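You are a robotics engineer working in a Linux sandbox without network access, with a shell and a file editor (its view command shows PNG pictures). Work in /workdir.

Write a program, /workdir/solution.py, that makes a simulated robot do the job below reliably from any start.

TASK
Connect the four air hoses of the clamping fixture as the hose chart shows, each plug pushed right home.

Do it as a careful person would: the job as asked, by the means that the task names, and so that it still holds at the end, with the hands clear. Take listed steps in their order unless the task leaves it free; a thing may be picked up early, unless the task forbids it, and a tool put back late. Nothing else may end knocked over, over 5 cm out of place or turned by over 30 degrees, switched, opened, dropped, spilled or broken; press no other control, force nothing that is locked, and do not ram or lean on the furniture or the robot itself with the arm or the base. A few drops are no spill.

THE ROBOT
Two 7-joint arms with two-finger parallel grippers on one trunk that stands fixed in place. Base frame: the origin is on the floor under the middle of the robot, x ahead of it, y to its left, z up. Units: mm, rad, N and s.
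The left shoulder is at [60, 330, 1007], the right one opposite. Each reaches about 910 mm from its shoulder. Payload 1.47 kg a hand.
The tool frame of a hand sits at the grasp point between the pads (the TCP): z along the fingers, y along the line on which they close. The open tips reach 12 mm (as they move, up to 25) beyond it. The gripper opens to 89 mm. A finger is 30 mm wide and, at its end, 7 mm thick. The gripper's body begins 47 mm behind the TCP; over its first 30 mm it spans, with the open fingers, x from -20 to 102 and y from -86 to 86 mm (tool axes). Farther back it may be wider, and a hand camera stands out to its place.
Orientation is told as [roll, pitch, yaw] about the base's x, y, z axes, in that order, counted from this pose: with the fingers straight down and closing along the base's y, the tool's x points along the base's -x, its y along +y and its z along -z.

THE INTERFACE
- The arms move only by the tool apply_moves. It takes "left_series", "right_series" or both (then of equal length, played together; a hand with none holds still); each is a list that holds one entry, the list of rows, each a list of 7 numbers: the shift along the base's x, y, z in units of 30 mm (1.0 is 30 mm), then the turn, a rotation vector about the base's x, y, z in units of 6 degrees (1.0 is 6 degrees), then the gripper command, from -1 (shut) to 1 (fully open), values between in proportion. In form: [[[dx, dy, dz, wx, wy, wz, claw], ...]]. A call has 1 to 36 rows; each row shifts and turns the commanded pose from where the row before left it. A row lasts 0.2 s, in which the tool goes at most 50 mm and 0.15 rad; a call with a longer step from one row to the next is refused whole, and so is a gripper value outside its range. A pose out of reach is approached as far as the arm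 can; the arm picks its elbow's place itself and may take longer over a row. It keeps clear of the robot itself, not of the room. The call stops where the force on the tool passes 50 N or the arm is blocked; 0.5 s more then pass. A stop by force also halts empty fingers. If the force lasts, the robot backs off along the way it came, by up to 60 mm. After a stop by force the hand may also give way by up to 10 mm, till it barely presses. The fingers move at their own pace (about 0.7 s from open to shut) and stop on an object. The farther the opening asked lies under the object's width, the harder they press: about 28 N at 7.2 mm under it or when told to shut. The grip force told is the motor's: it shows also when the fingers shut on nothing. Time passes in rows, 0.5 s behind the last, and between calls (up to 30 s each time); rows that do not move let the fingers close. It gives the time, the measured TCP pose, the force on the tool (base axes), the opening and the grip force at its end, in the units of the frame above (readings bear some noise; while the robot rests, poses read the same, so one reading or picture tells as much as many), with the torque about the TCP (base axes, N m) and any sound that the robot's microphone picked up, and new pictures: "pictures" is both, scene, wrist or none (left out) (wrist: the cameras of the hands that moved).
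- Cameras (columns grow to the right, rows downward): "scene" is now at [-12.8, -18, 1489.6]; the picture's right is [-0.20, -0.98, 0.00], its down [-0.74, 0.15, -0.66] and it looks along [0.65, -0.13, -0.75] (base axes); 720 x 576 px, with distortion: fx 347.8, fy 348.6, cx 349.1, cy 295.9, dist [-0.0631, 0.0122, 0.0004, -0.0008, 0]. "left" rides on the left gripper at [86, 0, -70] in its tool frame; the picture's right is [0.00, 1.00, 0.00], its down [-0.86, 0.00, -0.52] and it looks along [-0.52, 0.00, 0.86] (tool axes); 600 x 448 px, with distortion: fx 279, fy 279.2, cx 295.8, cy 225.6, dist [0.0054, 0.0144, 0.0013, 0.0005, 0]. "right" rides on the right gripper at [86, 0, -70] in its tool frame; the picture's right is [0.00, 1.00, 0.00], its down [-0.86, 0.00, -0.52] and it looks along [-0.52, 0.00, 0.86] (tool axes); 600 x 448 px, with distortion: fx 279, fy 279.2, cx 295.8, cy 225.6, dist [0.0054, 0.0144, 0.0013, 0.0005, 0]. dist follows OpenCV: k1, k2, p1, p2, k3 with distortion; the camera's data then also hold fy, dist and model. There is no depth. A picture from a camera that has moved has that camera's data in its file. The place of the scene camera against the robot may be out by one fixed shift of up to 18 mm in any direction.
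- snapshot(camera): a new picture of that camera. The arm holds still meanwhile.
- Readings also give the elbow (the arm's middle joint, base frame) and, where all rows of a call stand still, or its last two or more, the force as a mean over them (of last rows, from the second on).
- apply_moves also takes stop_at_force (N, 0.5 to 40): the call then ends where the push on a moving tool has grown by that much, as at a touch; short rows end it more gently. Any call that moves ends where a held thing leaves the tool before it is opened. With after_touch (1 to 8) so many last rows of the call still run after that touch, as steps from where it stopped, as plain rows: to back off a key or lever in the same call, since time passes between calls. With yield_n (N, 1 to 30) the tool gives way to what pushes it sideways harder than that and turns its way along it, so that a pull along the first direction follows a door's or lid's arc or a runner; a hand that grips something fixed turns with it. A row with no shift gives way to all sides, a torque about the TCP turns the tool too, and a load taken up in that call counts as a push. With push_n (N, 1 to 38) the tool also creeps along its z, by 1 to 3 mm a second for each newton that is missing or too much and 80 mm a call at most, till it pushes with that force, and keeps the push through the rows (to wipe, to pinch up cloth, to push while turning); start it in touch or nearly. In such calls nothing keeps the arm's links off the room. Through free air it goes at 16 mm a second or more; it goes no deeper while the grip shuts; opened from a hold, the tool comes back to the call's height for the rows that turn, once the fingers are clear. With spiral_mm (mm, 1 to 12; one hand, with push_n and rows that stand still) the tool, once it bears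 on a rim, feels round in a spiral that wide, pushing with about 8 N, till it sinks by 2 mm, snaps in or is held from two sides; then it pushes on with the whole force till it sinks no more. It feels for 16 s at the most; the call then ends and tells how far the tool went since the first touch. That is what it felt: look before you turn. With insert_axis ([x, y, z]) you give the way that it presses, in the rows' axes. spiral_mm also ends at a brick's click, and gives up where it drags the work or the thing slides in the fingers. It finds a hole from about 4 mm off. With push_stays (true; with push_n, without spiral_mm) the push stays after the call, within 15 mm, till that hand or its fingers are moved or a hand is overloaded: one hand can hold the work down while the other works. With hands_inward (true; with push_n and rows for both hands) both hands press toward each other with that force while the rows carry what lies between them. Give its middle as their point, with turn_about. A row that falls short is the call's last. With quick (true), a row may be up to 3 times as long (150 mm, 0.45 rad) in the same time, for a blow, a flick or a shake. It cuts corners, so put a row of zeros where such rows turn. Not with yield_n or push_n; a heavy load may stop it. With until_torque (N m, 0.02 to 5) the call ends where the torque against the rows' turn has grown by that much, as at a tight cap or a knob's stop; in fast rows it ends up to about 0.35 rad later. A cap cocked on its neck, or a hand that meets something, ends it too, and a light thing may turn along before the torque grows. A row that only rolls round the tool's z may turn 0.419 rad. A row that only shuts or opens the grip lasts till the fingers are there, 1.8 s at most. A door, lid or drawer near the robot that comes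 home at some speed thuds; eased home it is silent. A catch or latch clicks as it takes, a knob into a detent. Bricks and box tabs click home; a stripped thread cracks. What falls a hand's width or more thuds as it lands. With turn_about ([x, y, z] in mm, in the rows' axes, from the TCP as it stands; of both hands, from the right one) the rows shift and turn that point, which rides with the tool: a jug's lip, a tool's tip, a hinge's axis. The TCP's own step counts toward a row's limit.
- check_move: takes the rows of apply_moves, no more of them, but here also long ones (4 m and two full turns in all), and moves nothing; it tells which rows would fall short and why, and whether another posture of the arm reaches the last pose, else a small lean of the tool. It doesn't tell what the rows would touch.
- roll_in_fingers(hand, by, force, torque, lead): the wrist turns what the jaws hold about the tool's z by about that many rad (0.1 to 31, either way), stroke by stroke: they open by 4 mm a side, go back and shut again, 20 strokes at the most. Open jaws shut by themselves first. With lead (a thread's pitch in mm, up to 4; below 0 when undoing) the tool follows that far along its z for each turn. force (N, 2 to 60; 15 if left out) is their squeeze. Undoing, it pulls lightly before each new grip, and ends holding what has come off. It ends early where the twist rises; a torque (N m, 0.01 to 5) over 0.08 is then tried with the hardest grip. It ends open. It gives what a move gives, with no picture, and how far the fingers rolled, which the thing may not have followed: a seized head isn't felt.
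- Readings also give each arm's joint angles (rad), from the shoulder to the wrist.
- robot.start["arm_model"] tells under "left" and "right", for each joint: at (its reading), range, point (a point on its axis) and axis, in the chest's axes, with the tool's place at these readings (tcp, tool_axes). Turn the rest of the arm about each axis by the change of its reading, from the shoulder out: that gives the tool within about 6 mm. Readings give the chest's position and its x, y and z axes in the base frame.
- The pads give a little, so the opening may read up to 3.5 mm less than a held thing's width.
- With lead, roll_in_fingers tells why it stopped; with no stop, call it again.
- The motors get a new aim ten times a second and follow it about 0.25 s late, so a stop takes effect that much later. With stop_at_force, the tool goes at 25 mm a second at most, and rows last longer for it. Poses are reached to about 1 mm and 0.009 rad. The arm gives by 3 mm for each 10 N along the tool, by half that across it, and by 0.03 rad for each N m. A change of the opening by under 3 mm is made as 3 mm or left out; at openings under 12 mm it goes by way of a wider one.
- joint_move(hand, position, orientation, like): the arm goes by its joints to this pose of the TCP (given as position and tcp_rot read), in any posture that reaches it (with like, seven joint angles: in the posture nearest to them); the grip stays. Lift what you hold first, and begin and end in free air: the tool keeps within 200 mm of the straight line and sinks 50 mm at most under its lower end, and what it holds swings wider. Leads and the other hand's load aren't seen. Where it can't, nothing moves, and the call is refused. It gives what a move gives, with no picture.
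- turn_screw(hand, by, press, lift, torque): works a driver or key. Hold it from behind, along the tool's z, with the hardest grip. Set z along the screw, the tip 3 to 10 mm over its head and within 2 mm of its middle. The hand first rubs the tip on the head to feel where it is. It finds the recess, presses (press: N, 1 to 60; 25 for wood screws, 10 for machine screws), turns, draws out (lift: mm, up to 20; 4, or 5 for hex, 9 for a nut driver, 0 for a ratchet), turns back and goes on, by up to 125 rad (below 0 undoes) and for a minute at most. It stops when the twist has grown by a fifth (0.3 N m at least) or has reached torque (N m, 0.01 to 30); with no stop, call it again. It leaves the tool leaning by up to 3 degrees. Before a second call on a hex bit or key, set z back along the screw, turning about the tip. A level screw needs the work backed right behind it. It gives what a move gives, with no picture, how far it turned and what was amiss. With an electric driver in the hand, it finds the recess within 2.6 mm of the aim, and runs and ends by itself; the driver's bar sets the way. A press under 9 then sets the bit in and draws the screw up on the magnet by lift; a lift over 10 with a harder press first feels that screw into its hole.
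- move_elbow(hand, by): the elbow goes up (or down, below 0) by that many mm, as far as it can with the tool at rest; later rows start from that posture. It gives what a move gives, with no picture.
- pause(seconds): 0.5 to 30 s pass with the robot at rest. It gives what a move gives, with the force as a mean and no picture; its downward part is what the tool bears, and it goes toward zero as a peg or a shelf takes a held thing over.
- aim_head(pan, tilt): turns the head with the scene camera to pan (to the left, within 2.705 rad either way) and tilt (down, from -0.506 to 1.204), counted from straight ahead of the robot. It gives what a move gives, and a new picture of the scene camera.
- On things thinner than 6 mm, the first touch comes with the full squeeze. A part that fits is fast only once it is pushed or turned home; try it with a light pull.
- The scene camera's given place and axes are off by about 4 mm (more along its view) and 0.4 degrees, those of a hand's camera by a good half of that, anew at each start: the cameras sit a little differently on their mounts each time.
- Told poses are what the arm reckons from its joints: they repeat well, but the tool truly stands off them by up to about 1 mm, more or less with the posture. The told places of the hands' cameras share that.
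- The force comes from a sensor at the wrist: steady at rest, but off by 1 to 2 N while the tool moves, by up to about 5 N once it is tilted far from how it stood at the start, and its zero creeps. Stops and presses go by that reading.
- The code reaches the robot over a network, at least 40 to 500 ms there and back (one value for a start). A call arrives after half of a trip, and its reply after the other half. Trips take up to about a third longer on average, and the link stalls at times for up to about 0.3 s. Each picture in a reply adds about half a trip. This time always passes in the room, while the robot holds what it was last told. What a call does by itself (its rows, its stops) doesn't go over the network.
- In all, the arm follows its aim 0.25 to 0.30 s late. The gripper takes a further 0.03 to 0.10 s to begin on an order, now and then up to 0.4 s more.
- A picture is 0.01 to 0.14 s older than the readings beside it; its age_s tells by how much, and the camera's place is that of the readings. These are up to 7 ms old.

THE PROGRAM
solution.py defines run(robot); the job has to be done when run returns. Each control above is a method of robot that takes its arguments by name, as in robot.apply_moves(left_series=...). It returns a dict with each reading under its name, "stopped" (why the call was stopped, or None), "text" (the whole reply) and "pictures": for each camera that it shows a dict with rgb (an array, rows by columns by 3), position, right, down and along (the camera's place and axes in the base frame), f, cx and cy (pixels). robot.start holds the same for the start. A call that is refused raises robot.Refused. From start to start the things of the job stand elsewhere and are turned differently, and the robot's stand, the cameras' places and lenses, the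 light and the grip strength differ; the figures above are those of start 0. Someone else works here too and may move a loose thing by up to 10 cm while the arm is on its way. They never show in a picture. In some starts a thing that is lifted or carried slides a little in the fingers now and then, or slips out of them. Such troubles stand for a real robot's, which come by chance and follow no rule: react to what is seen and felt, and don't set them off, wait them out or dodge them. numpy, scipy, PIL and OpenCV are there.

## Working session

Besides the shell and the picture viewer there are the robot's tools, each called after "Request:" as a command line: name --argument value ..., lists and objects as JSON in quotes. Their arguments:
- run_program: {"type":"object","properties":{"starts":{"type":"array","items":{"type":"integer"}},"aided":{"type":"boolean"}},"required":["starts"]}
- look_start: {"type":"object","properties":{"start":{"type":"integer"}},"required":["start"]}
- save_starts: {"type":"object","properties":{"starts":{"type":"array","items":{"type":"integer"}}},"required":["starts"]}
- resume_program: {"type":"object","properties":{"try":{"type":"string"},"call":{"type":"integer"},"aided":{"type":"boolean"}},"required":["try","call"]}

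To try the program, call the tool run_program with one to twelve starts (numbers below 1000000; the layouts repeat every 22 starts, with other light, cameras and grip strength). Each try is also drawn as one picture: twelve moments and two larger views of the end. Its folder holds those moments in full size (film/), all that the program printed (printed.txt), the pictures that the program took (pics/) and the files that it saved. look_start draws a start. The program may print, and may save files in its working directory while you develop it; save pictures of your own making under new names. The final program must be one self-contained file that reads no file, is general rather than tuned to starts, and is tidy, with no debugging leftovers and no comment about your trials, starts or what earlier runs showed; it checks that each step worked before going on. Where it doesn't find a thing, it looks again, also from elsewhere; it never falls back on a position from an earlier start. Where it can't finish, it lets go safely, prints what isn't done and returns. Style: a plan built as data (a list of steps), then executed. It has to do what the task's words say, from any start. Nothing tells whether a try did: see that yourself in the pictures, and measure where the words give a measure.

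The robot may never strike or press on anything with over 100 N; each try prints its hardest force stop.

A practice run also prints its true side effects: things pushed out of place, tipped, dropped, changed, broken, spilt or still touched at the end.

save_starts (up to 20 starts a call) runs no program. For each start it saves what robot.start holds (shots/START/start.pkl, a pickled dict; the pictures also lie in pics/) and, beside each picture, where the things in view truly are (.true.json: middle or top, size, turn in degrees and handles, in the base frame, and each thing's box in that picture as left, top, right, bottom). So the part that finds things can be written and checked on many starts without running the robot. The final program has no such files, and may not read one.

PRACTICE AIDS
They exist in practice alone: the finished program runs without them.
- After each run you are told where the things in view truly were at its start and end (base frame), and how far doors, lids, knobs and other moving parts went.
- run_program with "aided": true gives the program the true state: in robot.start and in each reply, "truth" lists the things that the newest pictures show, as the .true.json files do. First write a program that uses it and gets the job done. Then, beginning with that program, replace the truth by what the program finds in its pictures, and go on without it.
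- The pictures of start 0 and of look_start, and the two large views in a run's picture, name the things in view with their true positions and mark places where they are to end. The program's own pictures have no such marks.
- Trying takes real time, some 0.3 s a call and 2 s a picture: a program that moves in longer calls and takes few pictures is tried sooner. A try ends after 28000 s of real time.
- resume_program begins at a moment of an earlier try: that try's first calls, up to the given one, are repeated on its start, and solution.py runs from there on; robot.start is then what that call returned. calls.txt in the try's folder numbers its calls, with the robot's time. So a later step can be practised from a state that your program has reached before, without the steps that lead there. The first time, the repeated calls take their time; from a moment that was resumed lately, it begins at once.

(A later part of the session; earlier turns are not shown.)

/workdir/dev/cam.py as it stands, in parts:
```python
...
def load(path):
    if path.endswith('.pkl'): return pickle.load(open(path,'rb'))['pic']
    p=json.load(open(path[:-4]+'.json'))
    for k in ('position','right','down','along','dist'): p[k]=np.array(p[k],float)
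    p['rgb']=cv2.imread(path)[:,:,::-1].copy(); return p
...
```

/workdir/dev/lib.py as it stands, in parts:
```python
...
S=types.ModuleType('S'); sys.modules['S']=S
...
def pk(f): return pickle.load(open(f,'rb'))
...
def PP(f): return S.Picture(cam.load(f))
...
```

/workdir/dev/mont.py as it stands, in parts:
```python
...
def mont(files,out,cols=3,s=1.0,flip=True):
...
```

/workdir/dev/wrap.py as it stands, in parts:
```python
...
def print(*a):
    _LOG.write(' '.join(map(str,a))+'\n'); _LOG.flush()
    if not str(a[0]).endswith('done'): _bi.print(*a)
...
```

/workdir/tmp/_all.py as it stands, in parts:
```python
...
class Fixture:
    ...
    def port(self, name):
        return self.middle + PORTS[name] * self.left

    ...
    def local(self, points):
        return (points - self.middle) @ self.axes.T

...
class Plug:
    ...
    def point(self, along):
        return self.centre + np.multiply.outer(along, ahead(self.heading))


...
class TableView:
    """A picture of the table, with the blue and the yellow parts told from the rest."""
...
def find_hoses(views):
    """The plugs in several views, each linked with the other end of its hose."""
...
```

```bash
cd /workdir && ls runs/021_start0 | head -50; ls runs/021_start0/pics | head -5; ls runs/021_start0/pics | wc -l; cat runs/021_start0/dbg.txt | grep -v '     press' | cut -c1-220 | head -150
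```

```text
028_survey.png
049_survey.png
071_survey.png
092_survey.png
114_survey.png
136_survey.png
146_survey.png
152_survey.png
162_survey.png
168_survey.png
178_survey.png
184_survey.png
206_survey.png
216_survey.png
222_survey.png
244_survey.png
282_survey.png
318_survey.png
356_survey.png
413_survey.png
454_survey.png
calls.txt
dbg.txt
film
film.png
fixture.pkl
log.pkl
pics
printed.txt
solution.py
000_left.json
000_left.png
000_right.json
000_right.png
000_scene.json
156
  [4] Fixture(middle=array([ 682.1, -123.2,  784.8]), heading=np.float64(0.3313569342826375))
find fixture and chart: done
  [11] cam left [1.4 3.3 1. ] 0.85
  [14] touch 1.42 [-0.2  0.1  0.8] stopped in row 13 (left hand): the force on the tool changed by as much as was asked; the commanded pose now lies on the row's line, as far along as the tool got
  [15] table 738.99
gauge the left hand: done
  [19] cam right [0.8 1.7 0.6] 0.89
  [22] touch 0.40 [ 0.1 -0.1  1.3] stopped in row 14 (right hand): the force on the tool changed by as much as was asked; the commanded pose now lies on the row's line, as far along as the tool got
  [23] table 739.39
gauge the right hand: done
  [28] survey y (-164,-273,-100):95-(-89,154,80):88 c5 | b (-72,-146,-87):96-(-85,289,91):97 c2 | b (-182,32,89):96-(-191,-405,-90):98 c1 | y (-146,-21,-90):92-(-141,413,90):91 c4
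make room for plug 1: done
make room for plug 4: done
make room for plug 2: done
make room for plug 3: done
  [32] hover [ -74.8 -152.3] -88.18 m 0.98 vs survey [ 5.3 -2.   0. ] room 71.48 true-seen [-3.  -1.1  0.6] 90
  [36] touch 0.80 [-0.1  0.3  0.8] stopped in row 11 (right hand): the force on the tool changed by as much as was asked; the commanded pose now lies on the row's line, as far along as the tool got
  [38] grip 16.00
  [40] mouth 1 2.76 4.27 0.89
  [40] held slide 1.39 side 0.75 head 2.74 m 0.59 gap 16.00 true-seen [-3.5 -0.8 -0.9] z 787.00 91
blue plug into port 1: the plug has shifted in the fingers
  [49] survey y (-188,-263,-107):96-(-137,166,94):83 c6 | b (-192,-406,-91):98-(-182,33,89):96 c1 | b (-67,356,47):98-(-108,61,-11):95 c3
  [53] hover [-107.1   59.4] -10.51 m 0.97 vs survey [ 1.8 -1.5  0. ] room 11.76 true-seen [-2.4 -1.1  0.6] 89
  [55] drag right 10 22.50 [-187.6   74.8  -44.2] [-50.  -86.6   0. ] -60
  [59] touch 1.01 [0.2 0.2 0.9] stopped in row 11 (right hand): the force on the tool changed by as much as was asked; the commanded pose now lies on the row's line, as far along as the tool got
blue plug into port 1: the plug had to be laid free
  [71] survey y (-138,161,94):71-(-188,-263,-106):95 c7 | b (-219,-87,-79):97-(-102,312,58):98 c5 | b (-182,32,87):97-(-192,-405,-90):98 c2 | y (-149,-8,120):68-(-140,413,89):90 c24
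  [75] hover [-221.   -92.1] -79.28 m 0.98 vs survey [ 4.6 -1.9  0. ] room 37.19 true-seen [-2.8 -1.2  0.6] 90
  [79] touch 0.70 [0.2 0.3 0.8] stopped in row 11 (right hand): the force on the tool changed by as much as was asked; the commanded pose now lies on the row's line, as far along as the tool got
  [81] grip 15.60
  [83] mouth 1 2.57 4.35 0.89
  [83] held slide 0.08 side 0.00 head 0.72 m 0.56 gap 15.60 true-seen [-3.4 -0.4 -1.3] z 786.00 90
blue plug into port 1: the plug has shifted in the fingers
  [92] survey b (-192,-406,-91):98-(-182,34,87):96 c2 | b (-99,317,39):97-(-111,68,5):91 c4 | y (-141,413,89):93-(-149,-20,-104):68 c11
  [96] hover [-110.9   66.8] 6.34 m 0.96 vs survey [ 0.6 -2.   0. ] room 11.59 true-seen [-1.9 -0.8  0.6] 89
  [98] drag right 16 28 [-226.4   62.8  -44.2] [  0. 100.   0.] 60
  [102] touch 0.51 [0.  0.6 0.9] stopped in row 11 (right hand): the force on the tool changed by as much as was asked; the commanded pose now lies on the row's line, as far along as the tool got
blue plug into port 1: the plug had to be laid free
  [114] survey b (-124,218,31):95-(-106,318,1):96 c8 | y (-147,178,98):79-(-185,-257,-103):96 c8 | y (-141,414,89):91-(-150,-19,-102):71 c18 | b (-192,-408,-90):98-(-182,29,88):98 c1
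  [118] hover [-123.7  217.6] 30.80 m 0.96 vs survey [-0.1 -1.   0. ] room -5.04 true-seen [-0.8  0.9  0.6] 90
  [120] drag left 11 28 [-198.3  171.5  -44.2] [-40.   0.   0.] 30
  [124] touch 0.41 [0.1 0.  0.5] stopped in row 10 (left hand): the force on the tool changed by as much as was asked; the commanded pose now lies on the row's line, as far along as the tool got
blue plug into port 1: the plug had to be laid free
  [136] survey b (-168,200,29):97-(-110,323,7):96 c4 | y (-144,172,92):70-(-186,-256,-103):95 c8 | b (-181,29,88):97-(-192,-407,-91):98 c1 | y (-150,-19,-101):70-(-141,413,89):90 c11
yellow plug into port 4: the plug is no longer where it was seen
  [146] survey b (-169,201,30):97-(-110,324,6):96 c4 | b (-192,-408,-90):98-(-182,29,88):98 c2
yellow plug into port 4: a loose yellow hose is not in view
  [152] survey y (-144,171,92):70-(-186,-256,-103):96 c8 | b (-168,200,30):97-(-110,323,7):94 c5 | b (-182,30,88):97-(-191,-407,-90):97 c2 | y (-150,-18,-103):69-(-141,413,89):90 c11
yellow plug into port 4: the plug is no longer where it was seen
  [162] survey b (-192,-408,-90):98-(-181,31,88):98 c2 | b (-109,324,6):96-(-168,201,30):97 c4 | y (-141,414,90):92-(-149,-17,-101):69 c13
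yellow plug into port 4: a loose yellow hose is not in view
  [168] survey b (-168,200,30):97-(-110,323,6):96 c4 | y (-186,-256,-103):95-(-145,173,93):71 c8 | b (-182,30,88):97-(-191,-408,-90):98 c2 | y (-150,-19,-102):69-(-141,413,89):91 c10
yellow plug into port 4: the plug is no longer where it was seen
  [178] survey b (-169,199,30):97-(-110,323,6):96 c4 | y (-186,-256,-103):96-(-146,177,96):70 c7 | b (-192,-408,-90):98-(-182,30,88):98 c2
yellow plug into port 2: a loose yellow hose is not in view
  [184] survey y (-186,-255,-102):93-(-144,157,-50):65 c20 | b (-169,201,30):97-(-110,324,6):96 c4 | b (-192,-408,-90):98-(-182,31,88):96 c2 | y (-141,414,90):92-(-150,-5,116):70 c23
  [188] hover [-155.7   -8.9] 118.23 m 0.66 vs survey [-1.   5.9  0. ] room 11.96 true-seen [-15.8   4.5   0.6] 90
  [190] drag left 24 19.59 [-161.3  116.2  -44.2] [-20.  -34.6   0. ] -30
  [194] touch 0.51 [ 0.2 -0.1  0.6] stopped in row 10 (left hand): the force on the tool changed by as much as was asked; the commanded pose now lies on the row's line, as far along as the tool got
yellow plug into port 2: the plug had to be laid free
  [206] survey y (-144,173,90):76-(-185,-257,-103):96 c6 | b (-176,192,26):97-(-102,316,1):95 c4 | y (-173,-53,-77):93-(-123,377,82):91 c5 | b (-177,30,84):85-(-191,-408,-90):97 c8
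  [210] hover [-174.7  -58.2] -76.89 m 0.92 vs survey [ 4.2 -2.6  0. ] room 11.58 true-seen [-2.8 -1.2  0.6] 87
yellow plug into port 2: the hose offers no hold
  [216] survey b (-192,-408,-89):98-(-177,32,84):80 c9 | y (-123,377,82):94-(-173,-54,-78):94 c6 | b (-101,317,3):96-(-177,194,26):96 c5
yellow plug into port 2: a loose yellow hose is not in view
  [222] survey b (-177,193,26):97-(-102,316,1):96 c4 | y (-186,-256,-103):96-(-145,178,91):78 c6 | y (-173,-53,-77):95-(-124,377,82):92 c5 | b (-177,30,83):83-(-191,-408,-90):98 c9
  [226] hover [-175.   -58.1] -77.36 m 0.92 vs survey [ 4.2 -2.7  0. ] room 11.55 true-seen [-2.6 -0.9  0.6] 87
  [228] drag right 22 28 [-174.7   93.9  -44.2] [-60.6 -35.    0. ] 0
  [232] touch 0.41 [0.  0.1 0.8] stopped in row 11 (right hand): the force on the tool changed by as much as was asked; the commanded pose now lies on the row's line, as far along as the tool got
yellow plug into port 2: the plug had to be laid free
  [244] survey b (-202,169,10):97-(-125,262,-17):95 c8 | y (-146,175,94):91-(-186,-257,-103):96 c4 | b (-180,30,84):96-(-191,-408,-89):98 c2
  [248] hover [-184.1   30.9] 84.72 m 0.98 vs survey [0.3 3.8 0. ] room 30.10 true-seen [-1.6 -1.3  0.6] 90
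  [252] touch 0.70 [ 0.5 -0.3  1. ] stopped in row 11 (right hand): the force on the tool changed by as much as was asked; the commanded pose now lies on the row's line, as far along as the tool got
  [254] grip 16.00
  [256] mouth 3 2.21 4.30 0.90
  [256] held slide 0.69 side 1.30 head 5.31 m 0.80 gap 16.00 true-seen [-3.2 -1.9 -0.8] z 787.00 90
  [260] enter 0 0 7.51 [ 1.9  0.3 -1.1] stopped in row 14 (right hand): the force on the tool changed by as much as was asked; the commanded pose now lies on the row's line, as far along as the tool got ([667.0, -142.0, 
  [274] pressed True 17.41
  [278] short 0.16 -0.37 0.95 ([674.0, -142.0, 786.0], 92)
blue plug into port 3: done
  [282] survey b (-202,169,10):97-(-125,263,-17):96 c7 | y (-184,-257,-103):96-(-145,176,94):95 c8 | y (-208,-87,-77):97-(-144,333,76):95 c5 | b (-200,-361,-93):98-3:95 c3
  [286] hover [-125.3  261.4] -17.98 m 0.96 vs survey [ 0.7 -1.6  0. ] room 39.88 true-seen [-1.7  1.1  0.6] 88
  [290] touch 0.20 [ 0.4 -0.1  0.2] stopped in row 12 (left hand): the force on the tool changed by as much as was asked; the commanded pose now lies on the row's line, as far along as the tool got
  [292] grip 15.60
  [294] mouth B 1.64 1.56 0.82
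  [294] held slide 2.84 side -1.57 head -0.16 m 0.79 gap 15.60 true-seen [-3.9  1.3 -0.4] z 787.00 87
  [298] enter 0 0 6.02 [-0.3 -0.2  0.2] stopped in row 12 (left hand): the force on the tool changed by as much as was asked; the commanded pose now lies on the row's line, as far along as the tool got ([663.0, 45.0, 788
  [310] pressed True 17.62
  [314] short -0.99 0.10 0.96 ([675.0, 45.0, 787.0], 89)
blue plug into port B: done
  [318] survey b (-202,168,6):96-B:98 c4 | y (-144,176,94):96-(-184,-257,-103):96 c7 | y (-208,-87,-77):97-(-144,333,74):95 c5 | b (-200,-362,-93):98-3:95 c4
  [322] hover [-203.5 -367.1] -93.75 m 0.99 vs survey [ 5.2 -2.9  0. ] room 99.00 true-seen [-3.4 -0.9  0.6] 90
  [326] touch 0.60 [-0.1  0.4  0.5] stopped in row 11 (right hand): the force on the tool changed by as much as was asked; the commanded pose now lies on the row's line, as far along as the tool got
  [328] grip 15.60
  [330] mouth C 1.40 5.42 0.84
  [330] held slide 0.14 side 1.18 head 2.24 m 0.78 gap 15.60 true-seen [-3.1 -1.  -0.7] z 787.00 91
  [334] enter 0 0 5.08 [-0.9  0.1 -0.1] stopped in row 13 (right hand): the force on the tool changed by as much as was asked; the commanded pose now lies on the row's line, as far along as the tool got ([665.0, -285.0, 
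  [348] pressed True 16.58
  [352] short -0.31 0.11 0.97 ([675.0, -285.0, 786.0], 92)
blue plug into port C: done
  [356] survey b (-202,167,6):96-B:98 c4 | y (-146,173,94):89-(-186,-256,-103):95 c6 | b C:98-3:95 c5 | y (-208,-88,-77):97-(-144,333,74):95 c5
  [360] hover [-144.8  335.3] 74.35 m 0.97 vs survey [1.9 1.  0. ] room 99.00 true-seen [-1.3 -0.   0.6] 90
  [364] touch 0.30 [ 0.1 -0.4  0.7] stopped in row 11 (left hand): the force on the tool changed by as much as was asked; the commanded pose now lies on the row's line, as far along as the tool got
  [366] grip 16.00
  [368] mouth A 1.63 2.43 0.87
  [368] held slide 2.01 side -0.92 head 3.32 m 0.66 gap 16.00 true-seen [-4.   1.4 -0.2] z 787.00 90
  [370] HEARD thud
  [372] enter 0 0 8.19 [ 0.4 -0.3 -1.5] stopped in row 15 (left hand): the force on the tool changed by as much as was asked; the commanded pose now lies on the row's line, as far along as the tool got ([665.0, 142.0, 78
  [383] pressed False 15.90
  [387] short 2.83 -0.58 0.89 ([670.0, 142.0, 786.0], 93)
  [391] STOPPED stopped in row 2 (left hand): the held thing left the tool; the commanded pose is now the measured one
  [409] short -1.31 -0.35 0.91 ([675.0, 143.0, 787.0], 89)
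yellow plug into port A: done
  [413] survey b B:98-(-282,169,171):76 c15 | b C:98-3:95 c5 | y (-186,-256,-103):95-(-145,167,92):80 c9 | y A:90-(-211,-64,-95):96 c6
  [417] hover [-189.7 -262.2] -103.18 m 0.93 vs survey [ 6.1 -2.   0. ] room 99.00 true-seen [-3.4 -0.7  0.6] 90
  [421] touch 0.30 [-0.4  0.5  0.6] stopped in row 12 (right hand): the force on the tool changed by as much as was asked; the commanded pose now lies on the row's line, as far along as the tool got
  [423] grip 15.60
  [425] mouth D 0.70 4.28 0.79
  [425] held slide -1.27 side -1.26 head -3.43 m 0.69 gap 16.00 true-seen [-2.4  1.7 -0.7] z 786.00 90
  [429] enter 0 0 1.69 [-0.1 -0.2  0.3] stopped in row 10 (right hand): the force on the tool changed by as much as was asked; the commanded pose now lies on the row's line, as far along as the tool got ([661.0, -380.0, 
  [433] enter 0 2.50 5.98 [-0.5 -1.5 -2.2] stopped in row 13 (right hand): the force on the tool changed by as much as was asked; the commanded pose now lies on the row's line, as far along as the tool got ([665.0, -382.
  [446] pressed True 15.77
  [450] short 0.42 0.16 0.95 ([674.0, -382.0, 786.0], 93)
yellow plug into port D: done
  [454] survey b B:98-(-283,168,172):79 c14 | b C:98-3:95 c7 | y D:91-(-160,95,86):93 c6 | y A:89-(-211,-63,-95):97 c6
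```

View /workdir/start0/pics/000_scene.png

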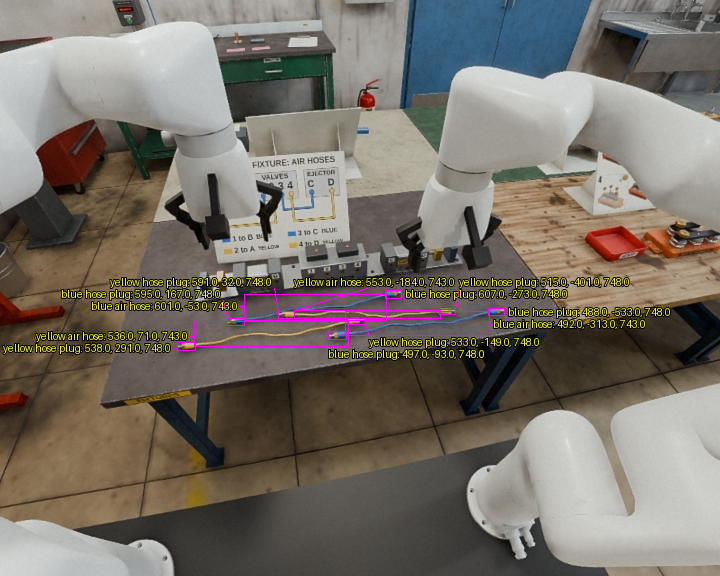

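```bash
cd /workdir && ls -t tmp | head -40; ls shots/0 shots/0/pics; cat dev/cam.py; cat shots/0/pics/000_scene.true.json | head -c 2500
```

```text
a.png
_all.py
t.py
fx.pkl
m.py
t2.py
t1.py
m1.png
m0.png
m4.png
m3.png
m2.png
shots/0:
pics
start.pkl

shots/0/pics:
000_left.json
000_left.png
000_left.true.json
000_right.json
000_right.png
000_right.true.json
000_scene.json
000_scene.png
000_scene.true.json
import numpy as np, cv2, json, pickle
def load(path):
    if path.endswith('.pkl'): return pickle.load(open(path,'rb'))['pic']
    p=json.load(open(path[:-4]+'.json'))
    for k in ('position','right','down','along','dist'): p[k]=np.array(p[k],float)
    p['rgb']=cv2.imread(path)[:,:,::-1].copy(); return p
def axes(p):
    A=np.array([p['right'],p['down'],p['along']],float); u,_,v=np.linalg.svd(A); return u@v
def project(p,X):
    X=np.asarray(X,float); c=(X-p['position'])@axes(p).T
    z=np.maximum(c[...,2],1e-3); x=c[...,0]/z; y=c[...,1]/z
    k1,k2,p1,p2,k3=p['dist']; r=np.minimum(x*x+y*y,4); g=1+k1*r+k2*r*r+k3*r**3
    return np.stack([p['f']*(x*g+2*p1*x*y+p2*(r+2*x*x))+p['cx'],p['fy']*(y*g+p1*(r+2*y*y)+2*p2*x*y)+p['cy']],-1)
def rays(p,uv):
    K=np.array([[p['f'],0,p['cx']],[0,p['fy'],p['cy']],[0,0,1]])
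    n=cv2.undistortPoints(np.asarray(uv,float).reshape(-1,1,2),K,p['dist']).reshape(-1,2)
    d=np.c_[n,np.ones(len(n))]@axes(p); return d/np.linalg.norm(d,axis=1,keepdims=True)
def tri(obs):
    A=np.zeros((3,3));b=np.zeros(3)
    for p,uv in obs:
        d=rays(p,[uv])[0];M=np.eye(3)-np.outer(d,d);A+=M;b+=M@p['position']
    X=np.linalg.solve(A,b); return X,[np.round(project(p,X)-uv,1).tolist() for p,uv in obs]
def rect(p,o,a,b,W,H,s):
    u,v=np.meshgrid(np.arange(W)*s,np.arange(H)*s)
    X=np.asarray(o,float)+u[...,None]*np.asarray(a,float)+v[...,None]*np.asarray(b,float)
    m=project(p,X).astype(np.float32)
    return cv2.remap(p['rgb'],m[...,0],m[...,1],cv2.INTER_CUBIC)
{"time_s": 0.0, "things": [{"name": "blue air hose", "centre": [601.0, -53.0, 743.0], "corners": [[595.0, 147.0, 748.0], [606.0, -253.0, 748.0], [606.0, -253.0, 748.0], [595.0, 147.0, 748.0]], "top_z": 748.0, "box": [244, 294, 386, 320]}, {"name": "blue hose plug", "centre": [595.0, 167.0, 748.0], "size": [16.0, 16.0, 44.0], "yaw": -178.0, "tilt": 90, "foot_top_z": [740.0, 756.0], "box": [227, 318, 244, 325]}, {"name": "blue hose plug", "centre": [607.0, -273.0, 748.0], "size": [16.0, 16.0, 44.0], "yaw": 1.0, "tilt": 90, "foot_top_z": [740.0, 756.0], "box": [385, 290, 401, 298]}, {"name": "yellow air hose", "centre": [536.0, 71.0, 743.0], "corners": [[533.0, -129.0, 748.0], [533.0, -129.0, 748.0], [538.0, 271.0, 748.0], [538.0, 271.0, 748.0]], "top_z": 748.0, "box": [194, 321, 348, 346]}, {"name": "yellow hose plug", "centre": [538.0, 291.0, 748.0], "size": [16.0, 16.0, 44.0], "yaw": -1.0, "tilt": 90, "foot_top_z": [740.0, 756.0], "box": [177, 342, 195, 350]}, {"name": "yellow hose plug", "centre": [533.0, -149.0, 748.0], "size": [16.0, 16.0, 44.0], "yaw": 180.0, "tilt": 90, "foot_top_z": [740.0, 756.0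], "box": [347, 318, 365, 324]}, {"name": "blue air hose", "centre": [492.0, -313.0, 743.0], "corners": [[489.0, -513.0, 748.0], [489.0, -513.0, 748.0], [497.0, -113.0, 748.0], [497.0, -113.0, 748.0]], "top_z": 748.0, "box": [345, 311, 489, 335]}, {"name": "blue hose plug", "centre": [497.0, -93.0, 748.0], "size": [16.0, 16.0, 44.0], "yaw": 179.0, "tilt": 90, "foot_top_z": [740.0, 756.0], "box": [328, 331, 346, 339]}, {"name": "blue hose plug", "centre": [488.0, -533.0, 748.0], "size": [16.0, 16.0, 44.0], "yaw": -1.0, "tilt": 90, "foot_top_z": [740.0, 756.0], "box": [488, 308, 504, 315]}, {"name": "yellow air hose", "centre": [553.0, -184.0, 743.0], "corners": [[518.0, -381.0, 748.0], [518.0, -381.0, 748.0], [588.0, 13.0, 748.0], [588.0, 13.0, 748.0]], "top_z": 748.0, "box": [294, 310, 440, 318]}, {"name": "yellow hose plug", "centre": [591.0, 32.0, 748.0], "size": [16.0, 16.0, 44.0], "yaw": -10.0, "tilt": 90, "foot_top_z": [740.0, 756.0], "box": [278, 311, 294, 318]}, {"name": "yellow hose plug", "centre": [515.0, -401.0, 748.0], "size": [16.0, 16.0, 44.0], "yaw": 171.0, "tilt": 90, "foot_top_z": [740.0, 756.0], "box": [439, 309, 455, 314]}]}
```

View /workdir/runs/021_start0/film.png

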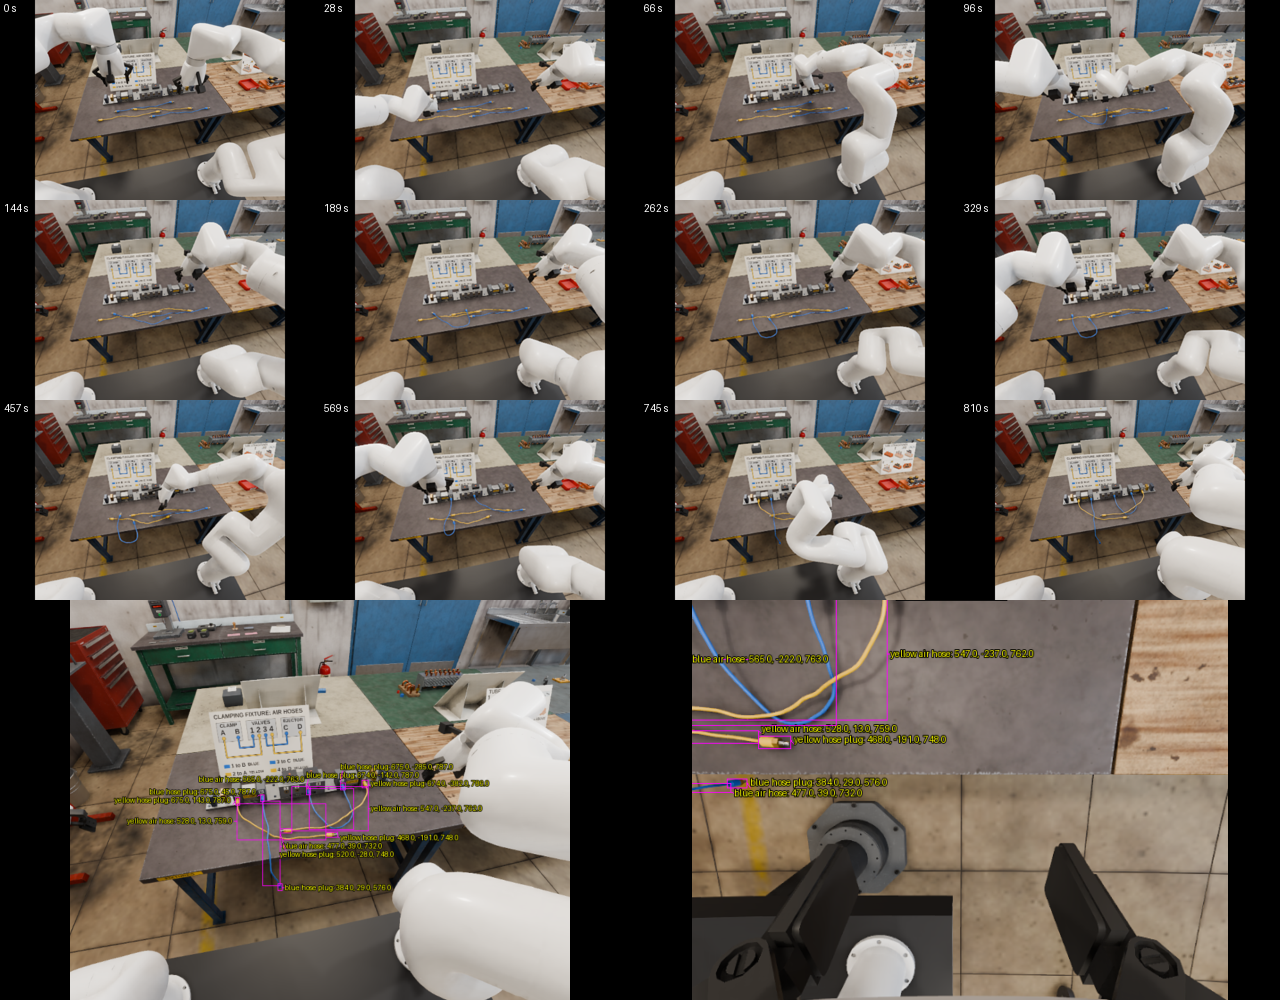

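```bash
cd /workdir && cat tmp/t.py | head -40; python3 -c "
import pickle;print(pickle.load(open('tmp/fx.pkl','rb')))" | head -c 1500; cat dev/mont.py; cat dev/kin.py
```

```text
import sys; sys.path.insert(0,'dev')
from lib import *
d='runs/021_start0/pics/'
ims=[cv2.imread(d+n+'.png') for n in ('014_left','025_right','052_right','105_right','145_left','205_right')]
ims=[cv2.resize(i[:330,100:500],None,fx=1.5,fy=1.5,interpolation=cv2.INTER_CUBIC) for i in ims]
mont(ims,'tmp/a.png',3,1,flip=False)
{0: (array([ 681.8725379 , -122.41670907,  783.84120641]), np.float64(0.39352093341060695)), 1: (array([631.89939898, -20.1800405 , 785.59426895]), np.float64(-0.0071398039782613314)), 2: (array([635.67058156,  77.66194503, 782.83660789]), np.float64(-0.10380730900869067)), 3: (array([683.48956448,  31.3287385 , 783.94648718]), np.float64(-0.01151753918215516)), 4: (array([683.58118648,  79.12048844, 782.36099626]), np.float64(0.013583484745065802)), 5: (array([630.86981289, -70.22729248, 788.32686145]), np.float64(0.10870772005427583)), 6: (array([632.84401956,  27.75173016, 782.10487755]), np.float64(0.04745697700542566)), 7: (array([631.93584103, -70.98502445, 785.81031971]), np.float64(-0.13951893655319866)), 8: (array([683.52205436, -17.61001347, 786.07504503]), np.float64(-0.21099319633171779)), 9: (array([682.66421603,  75.55353692, 784.69045181]), np.float64(0.1543880718324162)), 10: (array([ 635.1570188 , -119.85146002,  784.66659063]), np.float64(-0.07768858733009548)), 11: (array([682.04042005, -70.95704585, 784.74047084]), np.float64(0.2161206741717273)), 12: (array([680.51642583, -67.59891612, 786.83683762]), np.float64(-0.14705479618684977)), 13: (array([683.49002275,  33.08910787, 785.36642754]), np.float64(0.07535170892739851)), 14: (array([682.76358942, -22.37504979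, 788.46176751]), np.float64(-0.16507949800244714)), 15: (array([631.35715448, -20.81512092, 784.26532393]), np.float64(0.02692347726945069)), 16: (array([633.28086467, -19.86849599, 788.44115393])import sys,cv2,numpy as np
def mont(files,out,cols=3,s=1.0,flip=True):
    ims=[]
    for f in files:
        im=cv2.imread(f) if isinstance(f,str) else f
        if flip and im.shape[1]==600: im=np.ascontiguousarray(im[::-1,::-1])
        if s!=1: im=cv2.resize(im,None,fx=s,fy=s,interpolation=cv2.INTER_AREA if s<1 else cv2.INTER_CUBIC)
        if isinstance(f,str): cv2.putText(im,f.split('/')[-1][:-4],(4,14),0,0.5,(0,255,0),1)
        ims.append(im)
    H=max(i.shape[0] for i in ims);W=max(i.shape[1] for i in ims)
    rows=(len(ims)+cols-1)//cols
    M=np.zeros((rows*H,cols*W,3),np.uint8)
    for k,i in enumerate(ims): M[k//cols*H:k//cols*H+i.shape[0],k%cols*W:k%cols*W+i.shape[1]]=i
    cv2.imwrite(out,M)
if __name__=='__main__':
    mont(sys.argv[4:],sys.argv[1],int(sys.argv[2]),float(sys.argv[3]))
import numpy as np,pickle
from scipy.spatial.transform import Rotation as Rot
from scipy.optimize import least_squares
R0=np.diag([-1.,1.,-1.])
def rot(axis,deg): return Rot.from_euler(axis,deg,degrees=True).as_matrix()
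M=pickle.load(open('/workdir/shots/0/start.pkl','rb'))['arm_model']
def fk(h,q,full=False):
    m=M[h];R=np.eye(3);t=np.zeros(3);pts=[];ax=[]
    for i in range(7):
        a=np.array(m['axis'][i]);p=np.array(m['point'][i])
        pts.append(R@p+t+[0,0,1007]);ax.append(R@a)
        Ri=Rot.from_rotvec(a/np.linalg.norm(a)*(q[i]-m['at'][i])).as_matrix()
        t=t+R@(p-Ri@p);R=R@Ri
    P=R@np.array(m['tcp'])+t+[0,0,1007];T=R@np.array(m['tool_axes']).T
    return (P,T,np.array(pts),np.array(ax)) if full else (P,T)
def ik(h,p,R,q0):
    lo,hi=np.array(M[h]['range']).T;q=np.array(q0,float)
    for it in range(150):
        P,T,pts,ax=fk(h,q,True)
        e=np.r_[p-P,200*Rot.from_matrix(R@T.T).as_rotvec()]
        if np.linalg.norm(e)<.05:break
        J=np.vstack([np.cross(ax,P-pts).T,200*ax.T])
        dq=J.T@np.linalg.solve(J@J.T+100*np.eye(6),e);dq*=min(1,.2/np.abs(dq).max())
        q=np.clip(q+dq,lo+.02,hi-.02)
    return q,np.linalg.norm(e)
def grasp(head,tilt):
    # camera on the tip side, fingers leaning toward the tip
    return rot('z',head)@rot('y',-tilt)@rot('z',180)@R0
if __name__=='__main__':
    print(fk('left',[0.6,0.422,-0.009,1.777,-0.307,0.672,-2.335]))
    for tilt in (0,20,30,45):
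      for x in (660,720):
        print('ins',tilt,x,[(y,round(e),round(q[3],1),round(q[5],1)) for y in (400,300,200,100,0,-100,-200) for q,e in [ik('left',np.array([x,y,800.]),grasp(0,tilt),[.5,.3,0,1.7,0,1.2,.6])]])
    for tilt in (0,20,30,45):
      for head in (90,-90):
       for x in (400,550,650):
        print('pick',tilt,head,x,[(y,round(e)) for y in (500,300,200,100,0,-100,-200) for q,e in [ik('left',np.array([x,y,760.]),grasp(head,tilt),[.5,.3,0,1.7,0,1.2,.6+np.radians(head)])]])
```

```bash
cd /workdir && cat > dev/layouts.py <<'E'
import sys; sys.path.insert(0,'dev')
from lib import *
fx=pk('tmp/fx.pkl'); ims=[]; out={}
for k in range(22):
    f=S.Fixture(fx[k][0].copy(),fx[k][1]); f.middle[2]=787.2
    v=S.TableView(PP(f'shots/{k}/pics/000_scene.png'),f)
    views=[S.TableView(PP(f'shots/{k}/pics/000_{c}.png'),f) for c in ('left','right','scene')]
    pl=S.find_hoses(views)
    s=2.8;W=int(1160/s);H=int(340/s)
    im=np.full((H,W,3),90,np.uint8)
    def px(p): q=f.local(p); return (int(round((580-q[1])/s)),int(round((40-q[0])/s)))
    cv2.line(im,(0,int(320/s)),(W,int(320/s)),(0,0,0),1)
    for n in S.PORTS: cv2.putText(im,n,(px(f.port(n))[0]-4,12),0,.4,(255,255,255),1)
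    cv2.line(im,px(f.port('A')+[0,60,0]),px(f.port('D')-[0,60,0]),(200,200,200),1)
    for i,p in enumerate(pl):
        c=(255,150,50) if p.colour=='blue' else (60,220,255)
        if pl.index(p.other)>i: cv2.polylines(im,[np.array([px(q) for q in p.hose])],False,c,2,cv2.LINE_AA)
        cv2.line(im,px(p.point(-18)),px(p.point(5)),c,6); cv2.line(im,px(p.point(8)),px(p.point(22)),(255,255,255),2)
    cv2.putText(im,str(k),(2,14),0,.5,(0,255,0),1); cv2.rectangle(im,(0,0),(W,H),(0,0,0))
    ims.append(im)
    out[k]=(f.middle,f.heading,[(p.colour,p.centre,p.heading,pl.index(p.other),p.hose) for p in pl])
pickle.dump(out,open('tmp/layouts.pkl','wb'))
mont(ims,'tmp/a.png',3,1,flip=False)
E
time python3 dev/layouts.py
```

```text
real	2m30.866s
user	2m30.749s
sys	0m0.224s
```

View /workdir/tmp/a.png

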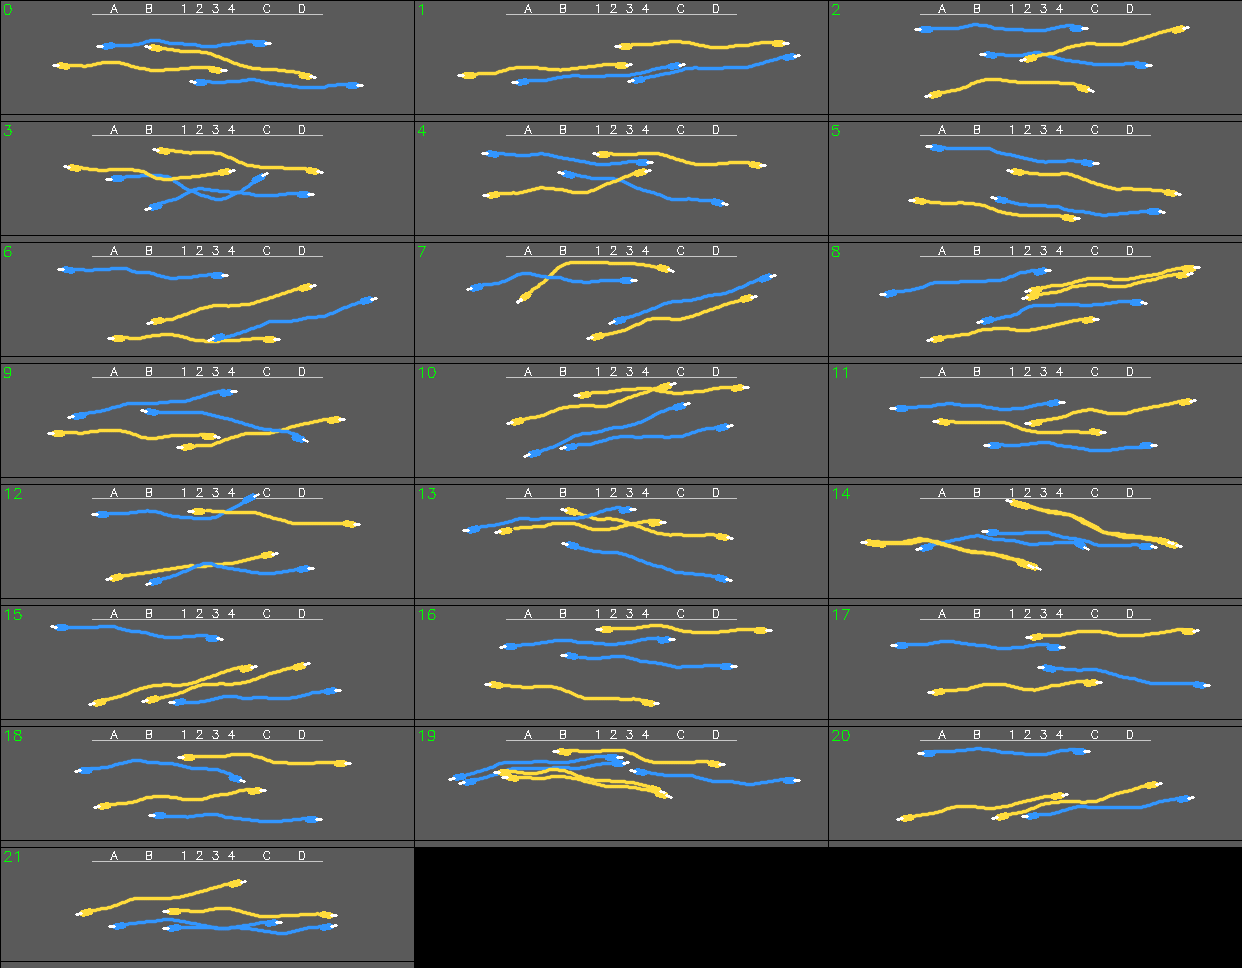

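```bash
cd /workdir && grep -E 'press|enter|done' runs/021_start0/dbg.txt | sed 's/stopped in row.*got//' | cut -c1-150 | tail -75; cat dev/exp.py
```

```text
  [272]      press 6.0 [-32.2   0.3   2.9] M 0.06 -0.05 [18.  -6.   6.3]  
  [273]      press 10.7 [-26.7   2.2   0.2] M 0.02 -0.27 [15.3 -6.2  7.2] SNAP 
  [274] pressed True 17.41
blue plug into port 3: done
  [298] enter 0 0 6.02 [-0.3 -0.2  0.2]  ([663.0, 45.0, 788.0], 87)
  [299]      press -0.0 [-4.7  0.3  2.1] M 0.01 -0.02 [ 2.   0.1 -0.1]  
  [300]      press 0.3 [-9.   1.1  3.6] M 0.01 -0.01 [ 3.7  0.3 -0.2]  
  [301]      press 0.4 [-12.4   1.6   5.7] M 0.04 -0.02 [ 5.6  0.9 -0.2]  
  [302]      press 5.0 [-12.    0.7   4.9] M -0.03 -0.08 [3.  2.2 0.5]  
  [303]      press 5.4 [-7.7 -1.8  2.7] M 0.00 -0.01 [4.6 3.9 0.6]  
  [304]      press 5.8 [-10.3  -1.9   3.5] M -0.01 0.02 [6.2 4.5 0.8]  
  [305]      press 6.7 [-14.2  -1.4   4.7] M -0.01 0.02 [7.3 5.1 0.8]  
  [306]      press 7.1 [-16.5  -1.3   5.4] M 0.01 0.02 [8.9 5.8 1. ]  
  [307]      press 7.6 [-18.7  -1.7   4.7] M -0.00 0.01 [10.4  6.4  1.3]  
  [308]      press 8.0 [-22.6  -1.1   6.1] M 0.02 0.02 [12.   6.7  1.6]  
  [309]      press 11.9 [-17.1  -3.5   3.4] M -0.08 0.01 [10.1  7.   2.4] SNAP 
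  [310] pressed True 17.62
blue plug into port B: done
  [334] enter 0 0 5.08 [-0.9  0.1 -0.1]  ([665.0, -285.0, 786.0], 91)
  [335]      press -0.0 [-5.3  0.1  1.8] M 0.01 -0.01 [ 2.   0.1 -0.1]  
  [336]      press 0.4 [-9.9 -0.   3.5] M 0.02 -0.02 [ 3.6  0.  -0. ]  
  [337]      press 1.6 [-13.   -0.2   4.3] M 0.01 0.00 [4.4 0.1 0.6]  
  [338]      press 4.9 [-8.9 -0.6  1.3] M -0.04 0.01 [ 3.1 -0.2  0.8]  
  [339]      press 5.1 [-14.2  -0.3   3.5] M -0.03 0.01 [ 4.9 -0.6  0.7]  
  [340]      press 5.4 [-16.4  -0.3   4.4] M -0.02 0.01 [ 6.6 -1.   0.7]  
  [341]      press 6.0 [-19.7  -0.3   5.8] M 0.01 -0.01 [ 8.  -1.2  0.8]  
  [342]      press 6.6 [-23.9  -0.2   6.6] M 0.07 -0.04 [ 9.4 -1.6  1.8]  
  [343]      press 6.8 [-25.4  -0.2   5.9] M 0.05 -0.02 [11.2 -2.1  3.2]  
  [344]      press 7.4 [-28.6   0.1   5.6] M 0.04 -0.03 [12.6 -2.5  4.1]  
  [345]      press 7.9 [-31.8   0.3   4.2] M 0.01 -0.05 [14.1 -2.7  5.3]  
  [346]      press 8.2 [-33.7   0.2   3.9] M 0.06 -0.07 [15.8 -3.1  6.3]  
  [347]      press 12.2 [-27.4   1.1   0.5] M 0.17 -0.09 [13.8 -3.2  7.4] SNAP 
  [348] pressed True 16.58
blue plug into port C: done
  [372] enter 0 0 8.19 [ 0.4 -0.3 -1.5]  ([665.0, 142.0, 786.0], 94)
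  [373]      press 0.1 [-5.   0.2 -0.1] M 0.00 -0.01 [ 1.9  0.  -0.2]  
  [374]      press 0.6 [-8.4  1.2  1. ] M -0.00 -0.00 [ 3.4  0.1 -0.2]  
  [375]      press 1.0 [-11.2   1.2   2. ] M 0.02 0.00 [5.  0.7 0.1]  
  [376]      press 1.6 [-13.5   0.6   2.1] M 0.02 0.01 [6.4 1.6 0.4]  
  [377]      press 4.3 [-10.7  -0.8   0.9] M 0.05 0.03 [5.7 2.3 0.4]  
  [378]      press 4.6 [-15.2   0.1   2.4] M 0.09 -0.00 [7.4 2.8 1.1]  
  [379]      press 5.2 [-18.   -1.2   1. ] M 0.03 0.02 [8.8 3.3 2.2]  
  [380]      press 5.3 [-21.2  -0.3   2. ] M 0.06 0.02 [10.7  3.6  2.9]  
  [381]      press 6.2 [-23.2  -0.4   2.1] M 0.06 0.02 [11.8  4.   3.7]  
  [382]      press 8.2 [-22.   -1.3   0.3] M 0.03 0.02 [11.8  4.3  3.9]  
  [383] pressed False 15.90
  [393]      press 1.1 [-1.4  0.4  0.1] M -0.02 -0.00 [0.9 0.1 0.3]  
  [394]      press 3.5 [-0.3 -0.1  0.1] M 0.02 0.02 [0.5 0.1 0.2]  
  [395]      press 5.4 [-1.1  0.4  0.2] M 0.04 -0.00 [0.6 0.5 0.4]  
  [396]      press 6.1 [-4.1  0.5  1.2] M 0.07 0.01 [1.9 0.4 0.7]  
  [397]      press 6.4 [-7.8  1.3  1.7] M 0.13 -0.00 [3.6 0.7 1.2]  
  [398]      press 6.5 [-10.2   0.5   1.6] M 0.11 0.03 [5.5 1.7 2.7]  
  [399]      press 6.6 [-12.5  -0.4   0.2] M 0.09 0.08 [7.4 2.4 4.4]  
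  [400]      press 6.6 [-15.4   0.1  -1. ] M 0.05 0.07 [9.4 2.9 5.8]  
  [401]      press 6.7 [-17.2  -0.2  -1.8] M 0.03 0.08 [11.3  3.5  7.3]  
  [402]      press 7.2 [-20.    0.2  -2.9] M 0.02 0.09 [12.8  3.3  8.8]  
  [403]      press 7.5 [-23.    0.4  -3. ] M 0.02 0.10 [14.5  3.5 10.2]  
  [404]      press 11.5 [-21.3   0.1  -3.4] M -0.09 0.14 [12.5  3.   8.6] SNAP 
yellow plug into port A: done
  [429] enter 0 0 1.69 [-0.1 -0.2  0.3]  ([661.0, -380.0, 785.0], 90)
  [433] enter 0 2.50 5.98 [-0.5 -1.5 -2.2]  ([665.0, -382.0, 787.0], 90)
  [434]      press 0.1 [-5.9 -1.9 -0.4] M -0.03 0.00 [ 1.9 -0.1 -0.1]  
  [435]      press 0.6 [-9.2 -1.2  1.1] M 0.00 -0.02 [ 3.4 -1.  -0.3]  
  [436]      press 3.4 [-7.6 -0.5  0.8] M -0.04 -0.02 [ 2.6 -1.9 -0.4]  
  [437]      press 4.1 [-12.   -0.    2.4] M -0.02 -0.02 [ 3.9 -1.9 -0.9]  
  [438]      press 4.6 [-15.5   1.5   4.8] M -0.02 -0.04 [ 5.4 -2.6 -1.5]  
  [439]      press 5.5 [-18.6   2.5   6. ] M 0.03 -0.06 [ 6.5 -2.7 -1.5]  
  [440]      press 5.8 [-23.    2.4   7.6] M 0.08 -0.04 [ 8.2 -2.4 -1.1]  
  [441]      press 6.0 [-24.6   1.7   7. ] M 0.06 -0.03 [10.  -1.8 -0.3]  
  [442]      press 6.5 [-28.5   1.5   7.2] M 0.08 -0.04 [11.5 -1.7  0.8]  
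  [443]      press 7.0 [-29.8   1.6   5.3] M 0.04 -0.04 [13.  -1.2  2. ]  
  [444]      press 7.4 [-35.1   1.7   7.4] M 0.12 -0.05 [14.6 -0.5  2.6]  
  [445]      press 10.3 [-33.3   0.4   4.5] M 0.09 -0.05 [13.7  0.3  4.3] SNAP 
  [446] pressed True 15.77
yellow plug into port D: done

def press(b,h,q,T,limit,xmax):
    lean=np.zeros(3)
    for k in range(30):
        lean=lean+2*(lean/lean[0] if lean[0]>3 else np.array([1.,0,0]))
        q=(np.array(b.last['left_position']) if k else q)+lean
        r=b.go(h,q,grasp(0,T),step=1.5,hold=2,quiet=True); F=np.array(r.get('left_mean force',r['left_contact_force']))
        d=(np.array([688,45.3,787.2])-r['left_position'])/1000
        Mc=np.array(r['left_moment'])-np.cross(d,F); fz=Mc[1]/d[0]; print('      Mc',Mc.round(2))
        lean=q-r['left_position']+[0,0.5*F[1],0.4*fz]
        if 'heard' in r or -F[0]>limit or r['left_position'][0]>xmax or r['stopped']: break
    near(b,q,h)
    return q
def run(robot):
    b=Bot(robot); h='left'; T=12; b.claw[h]=-0.45
    q=np.array(robot.start['left_position'])+[-28,0,-11]
    b.go(h,q,grasp(0,T),quiet=True,step=8); near(b,q,h)
    b.grip(h,-0.86); near(b,q,h)
    q=press(b,h,q+[2,0,0],T,44,640)
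```

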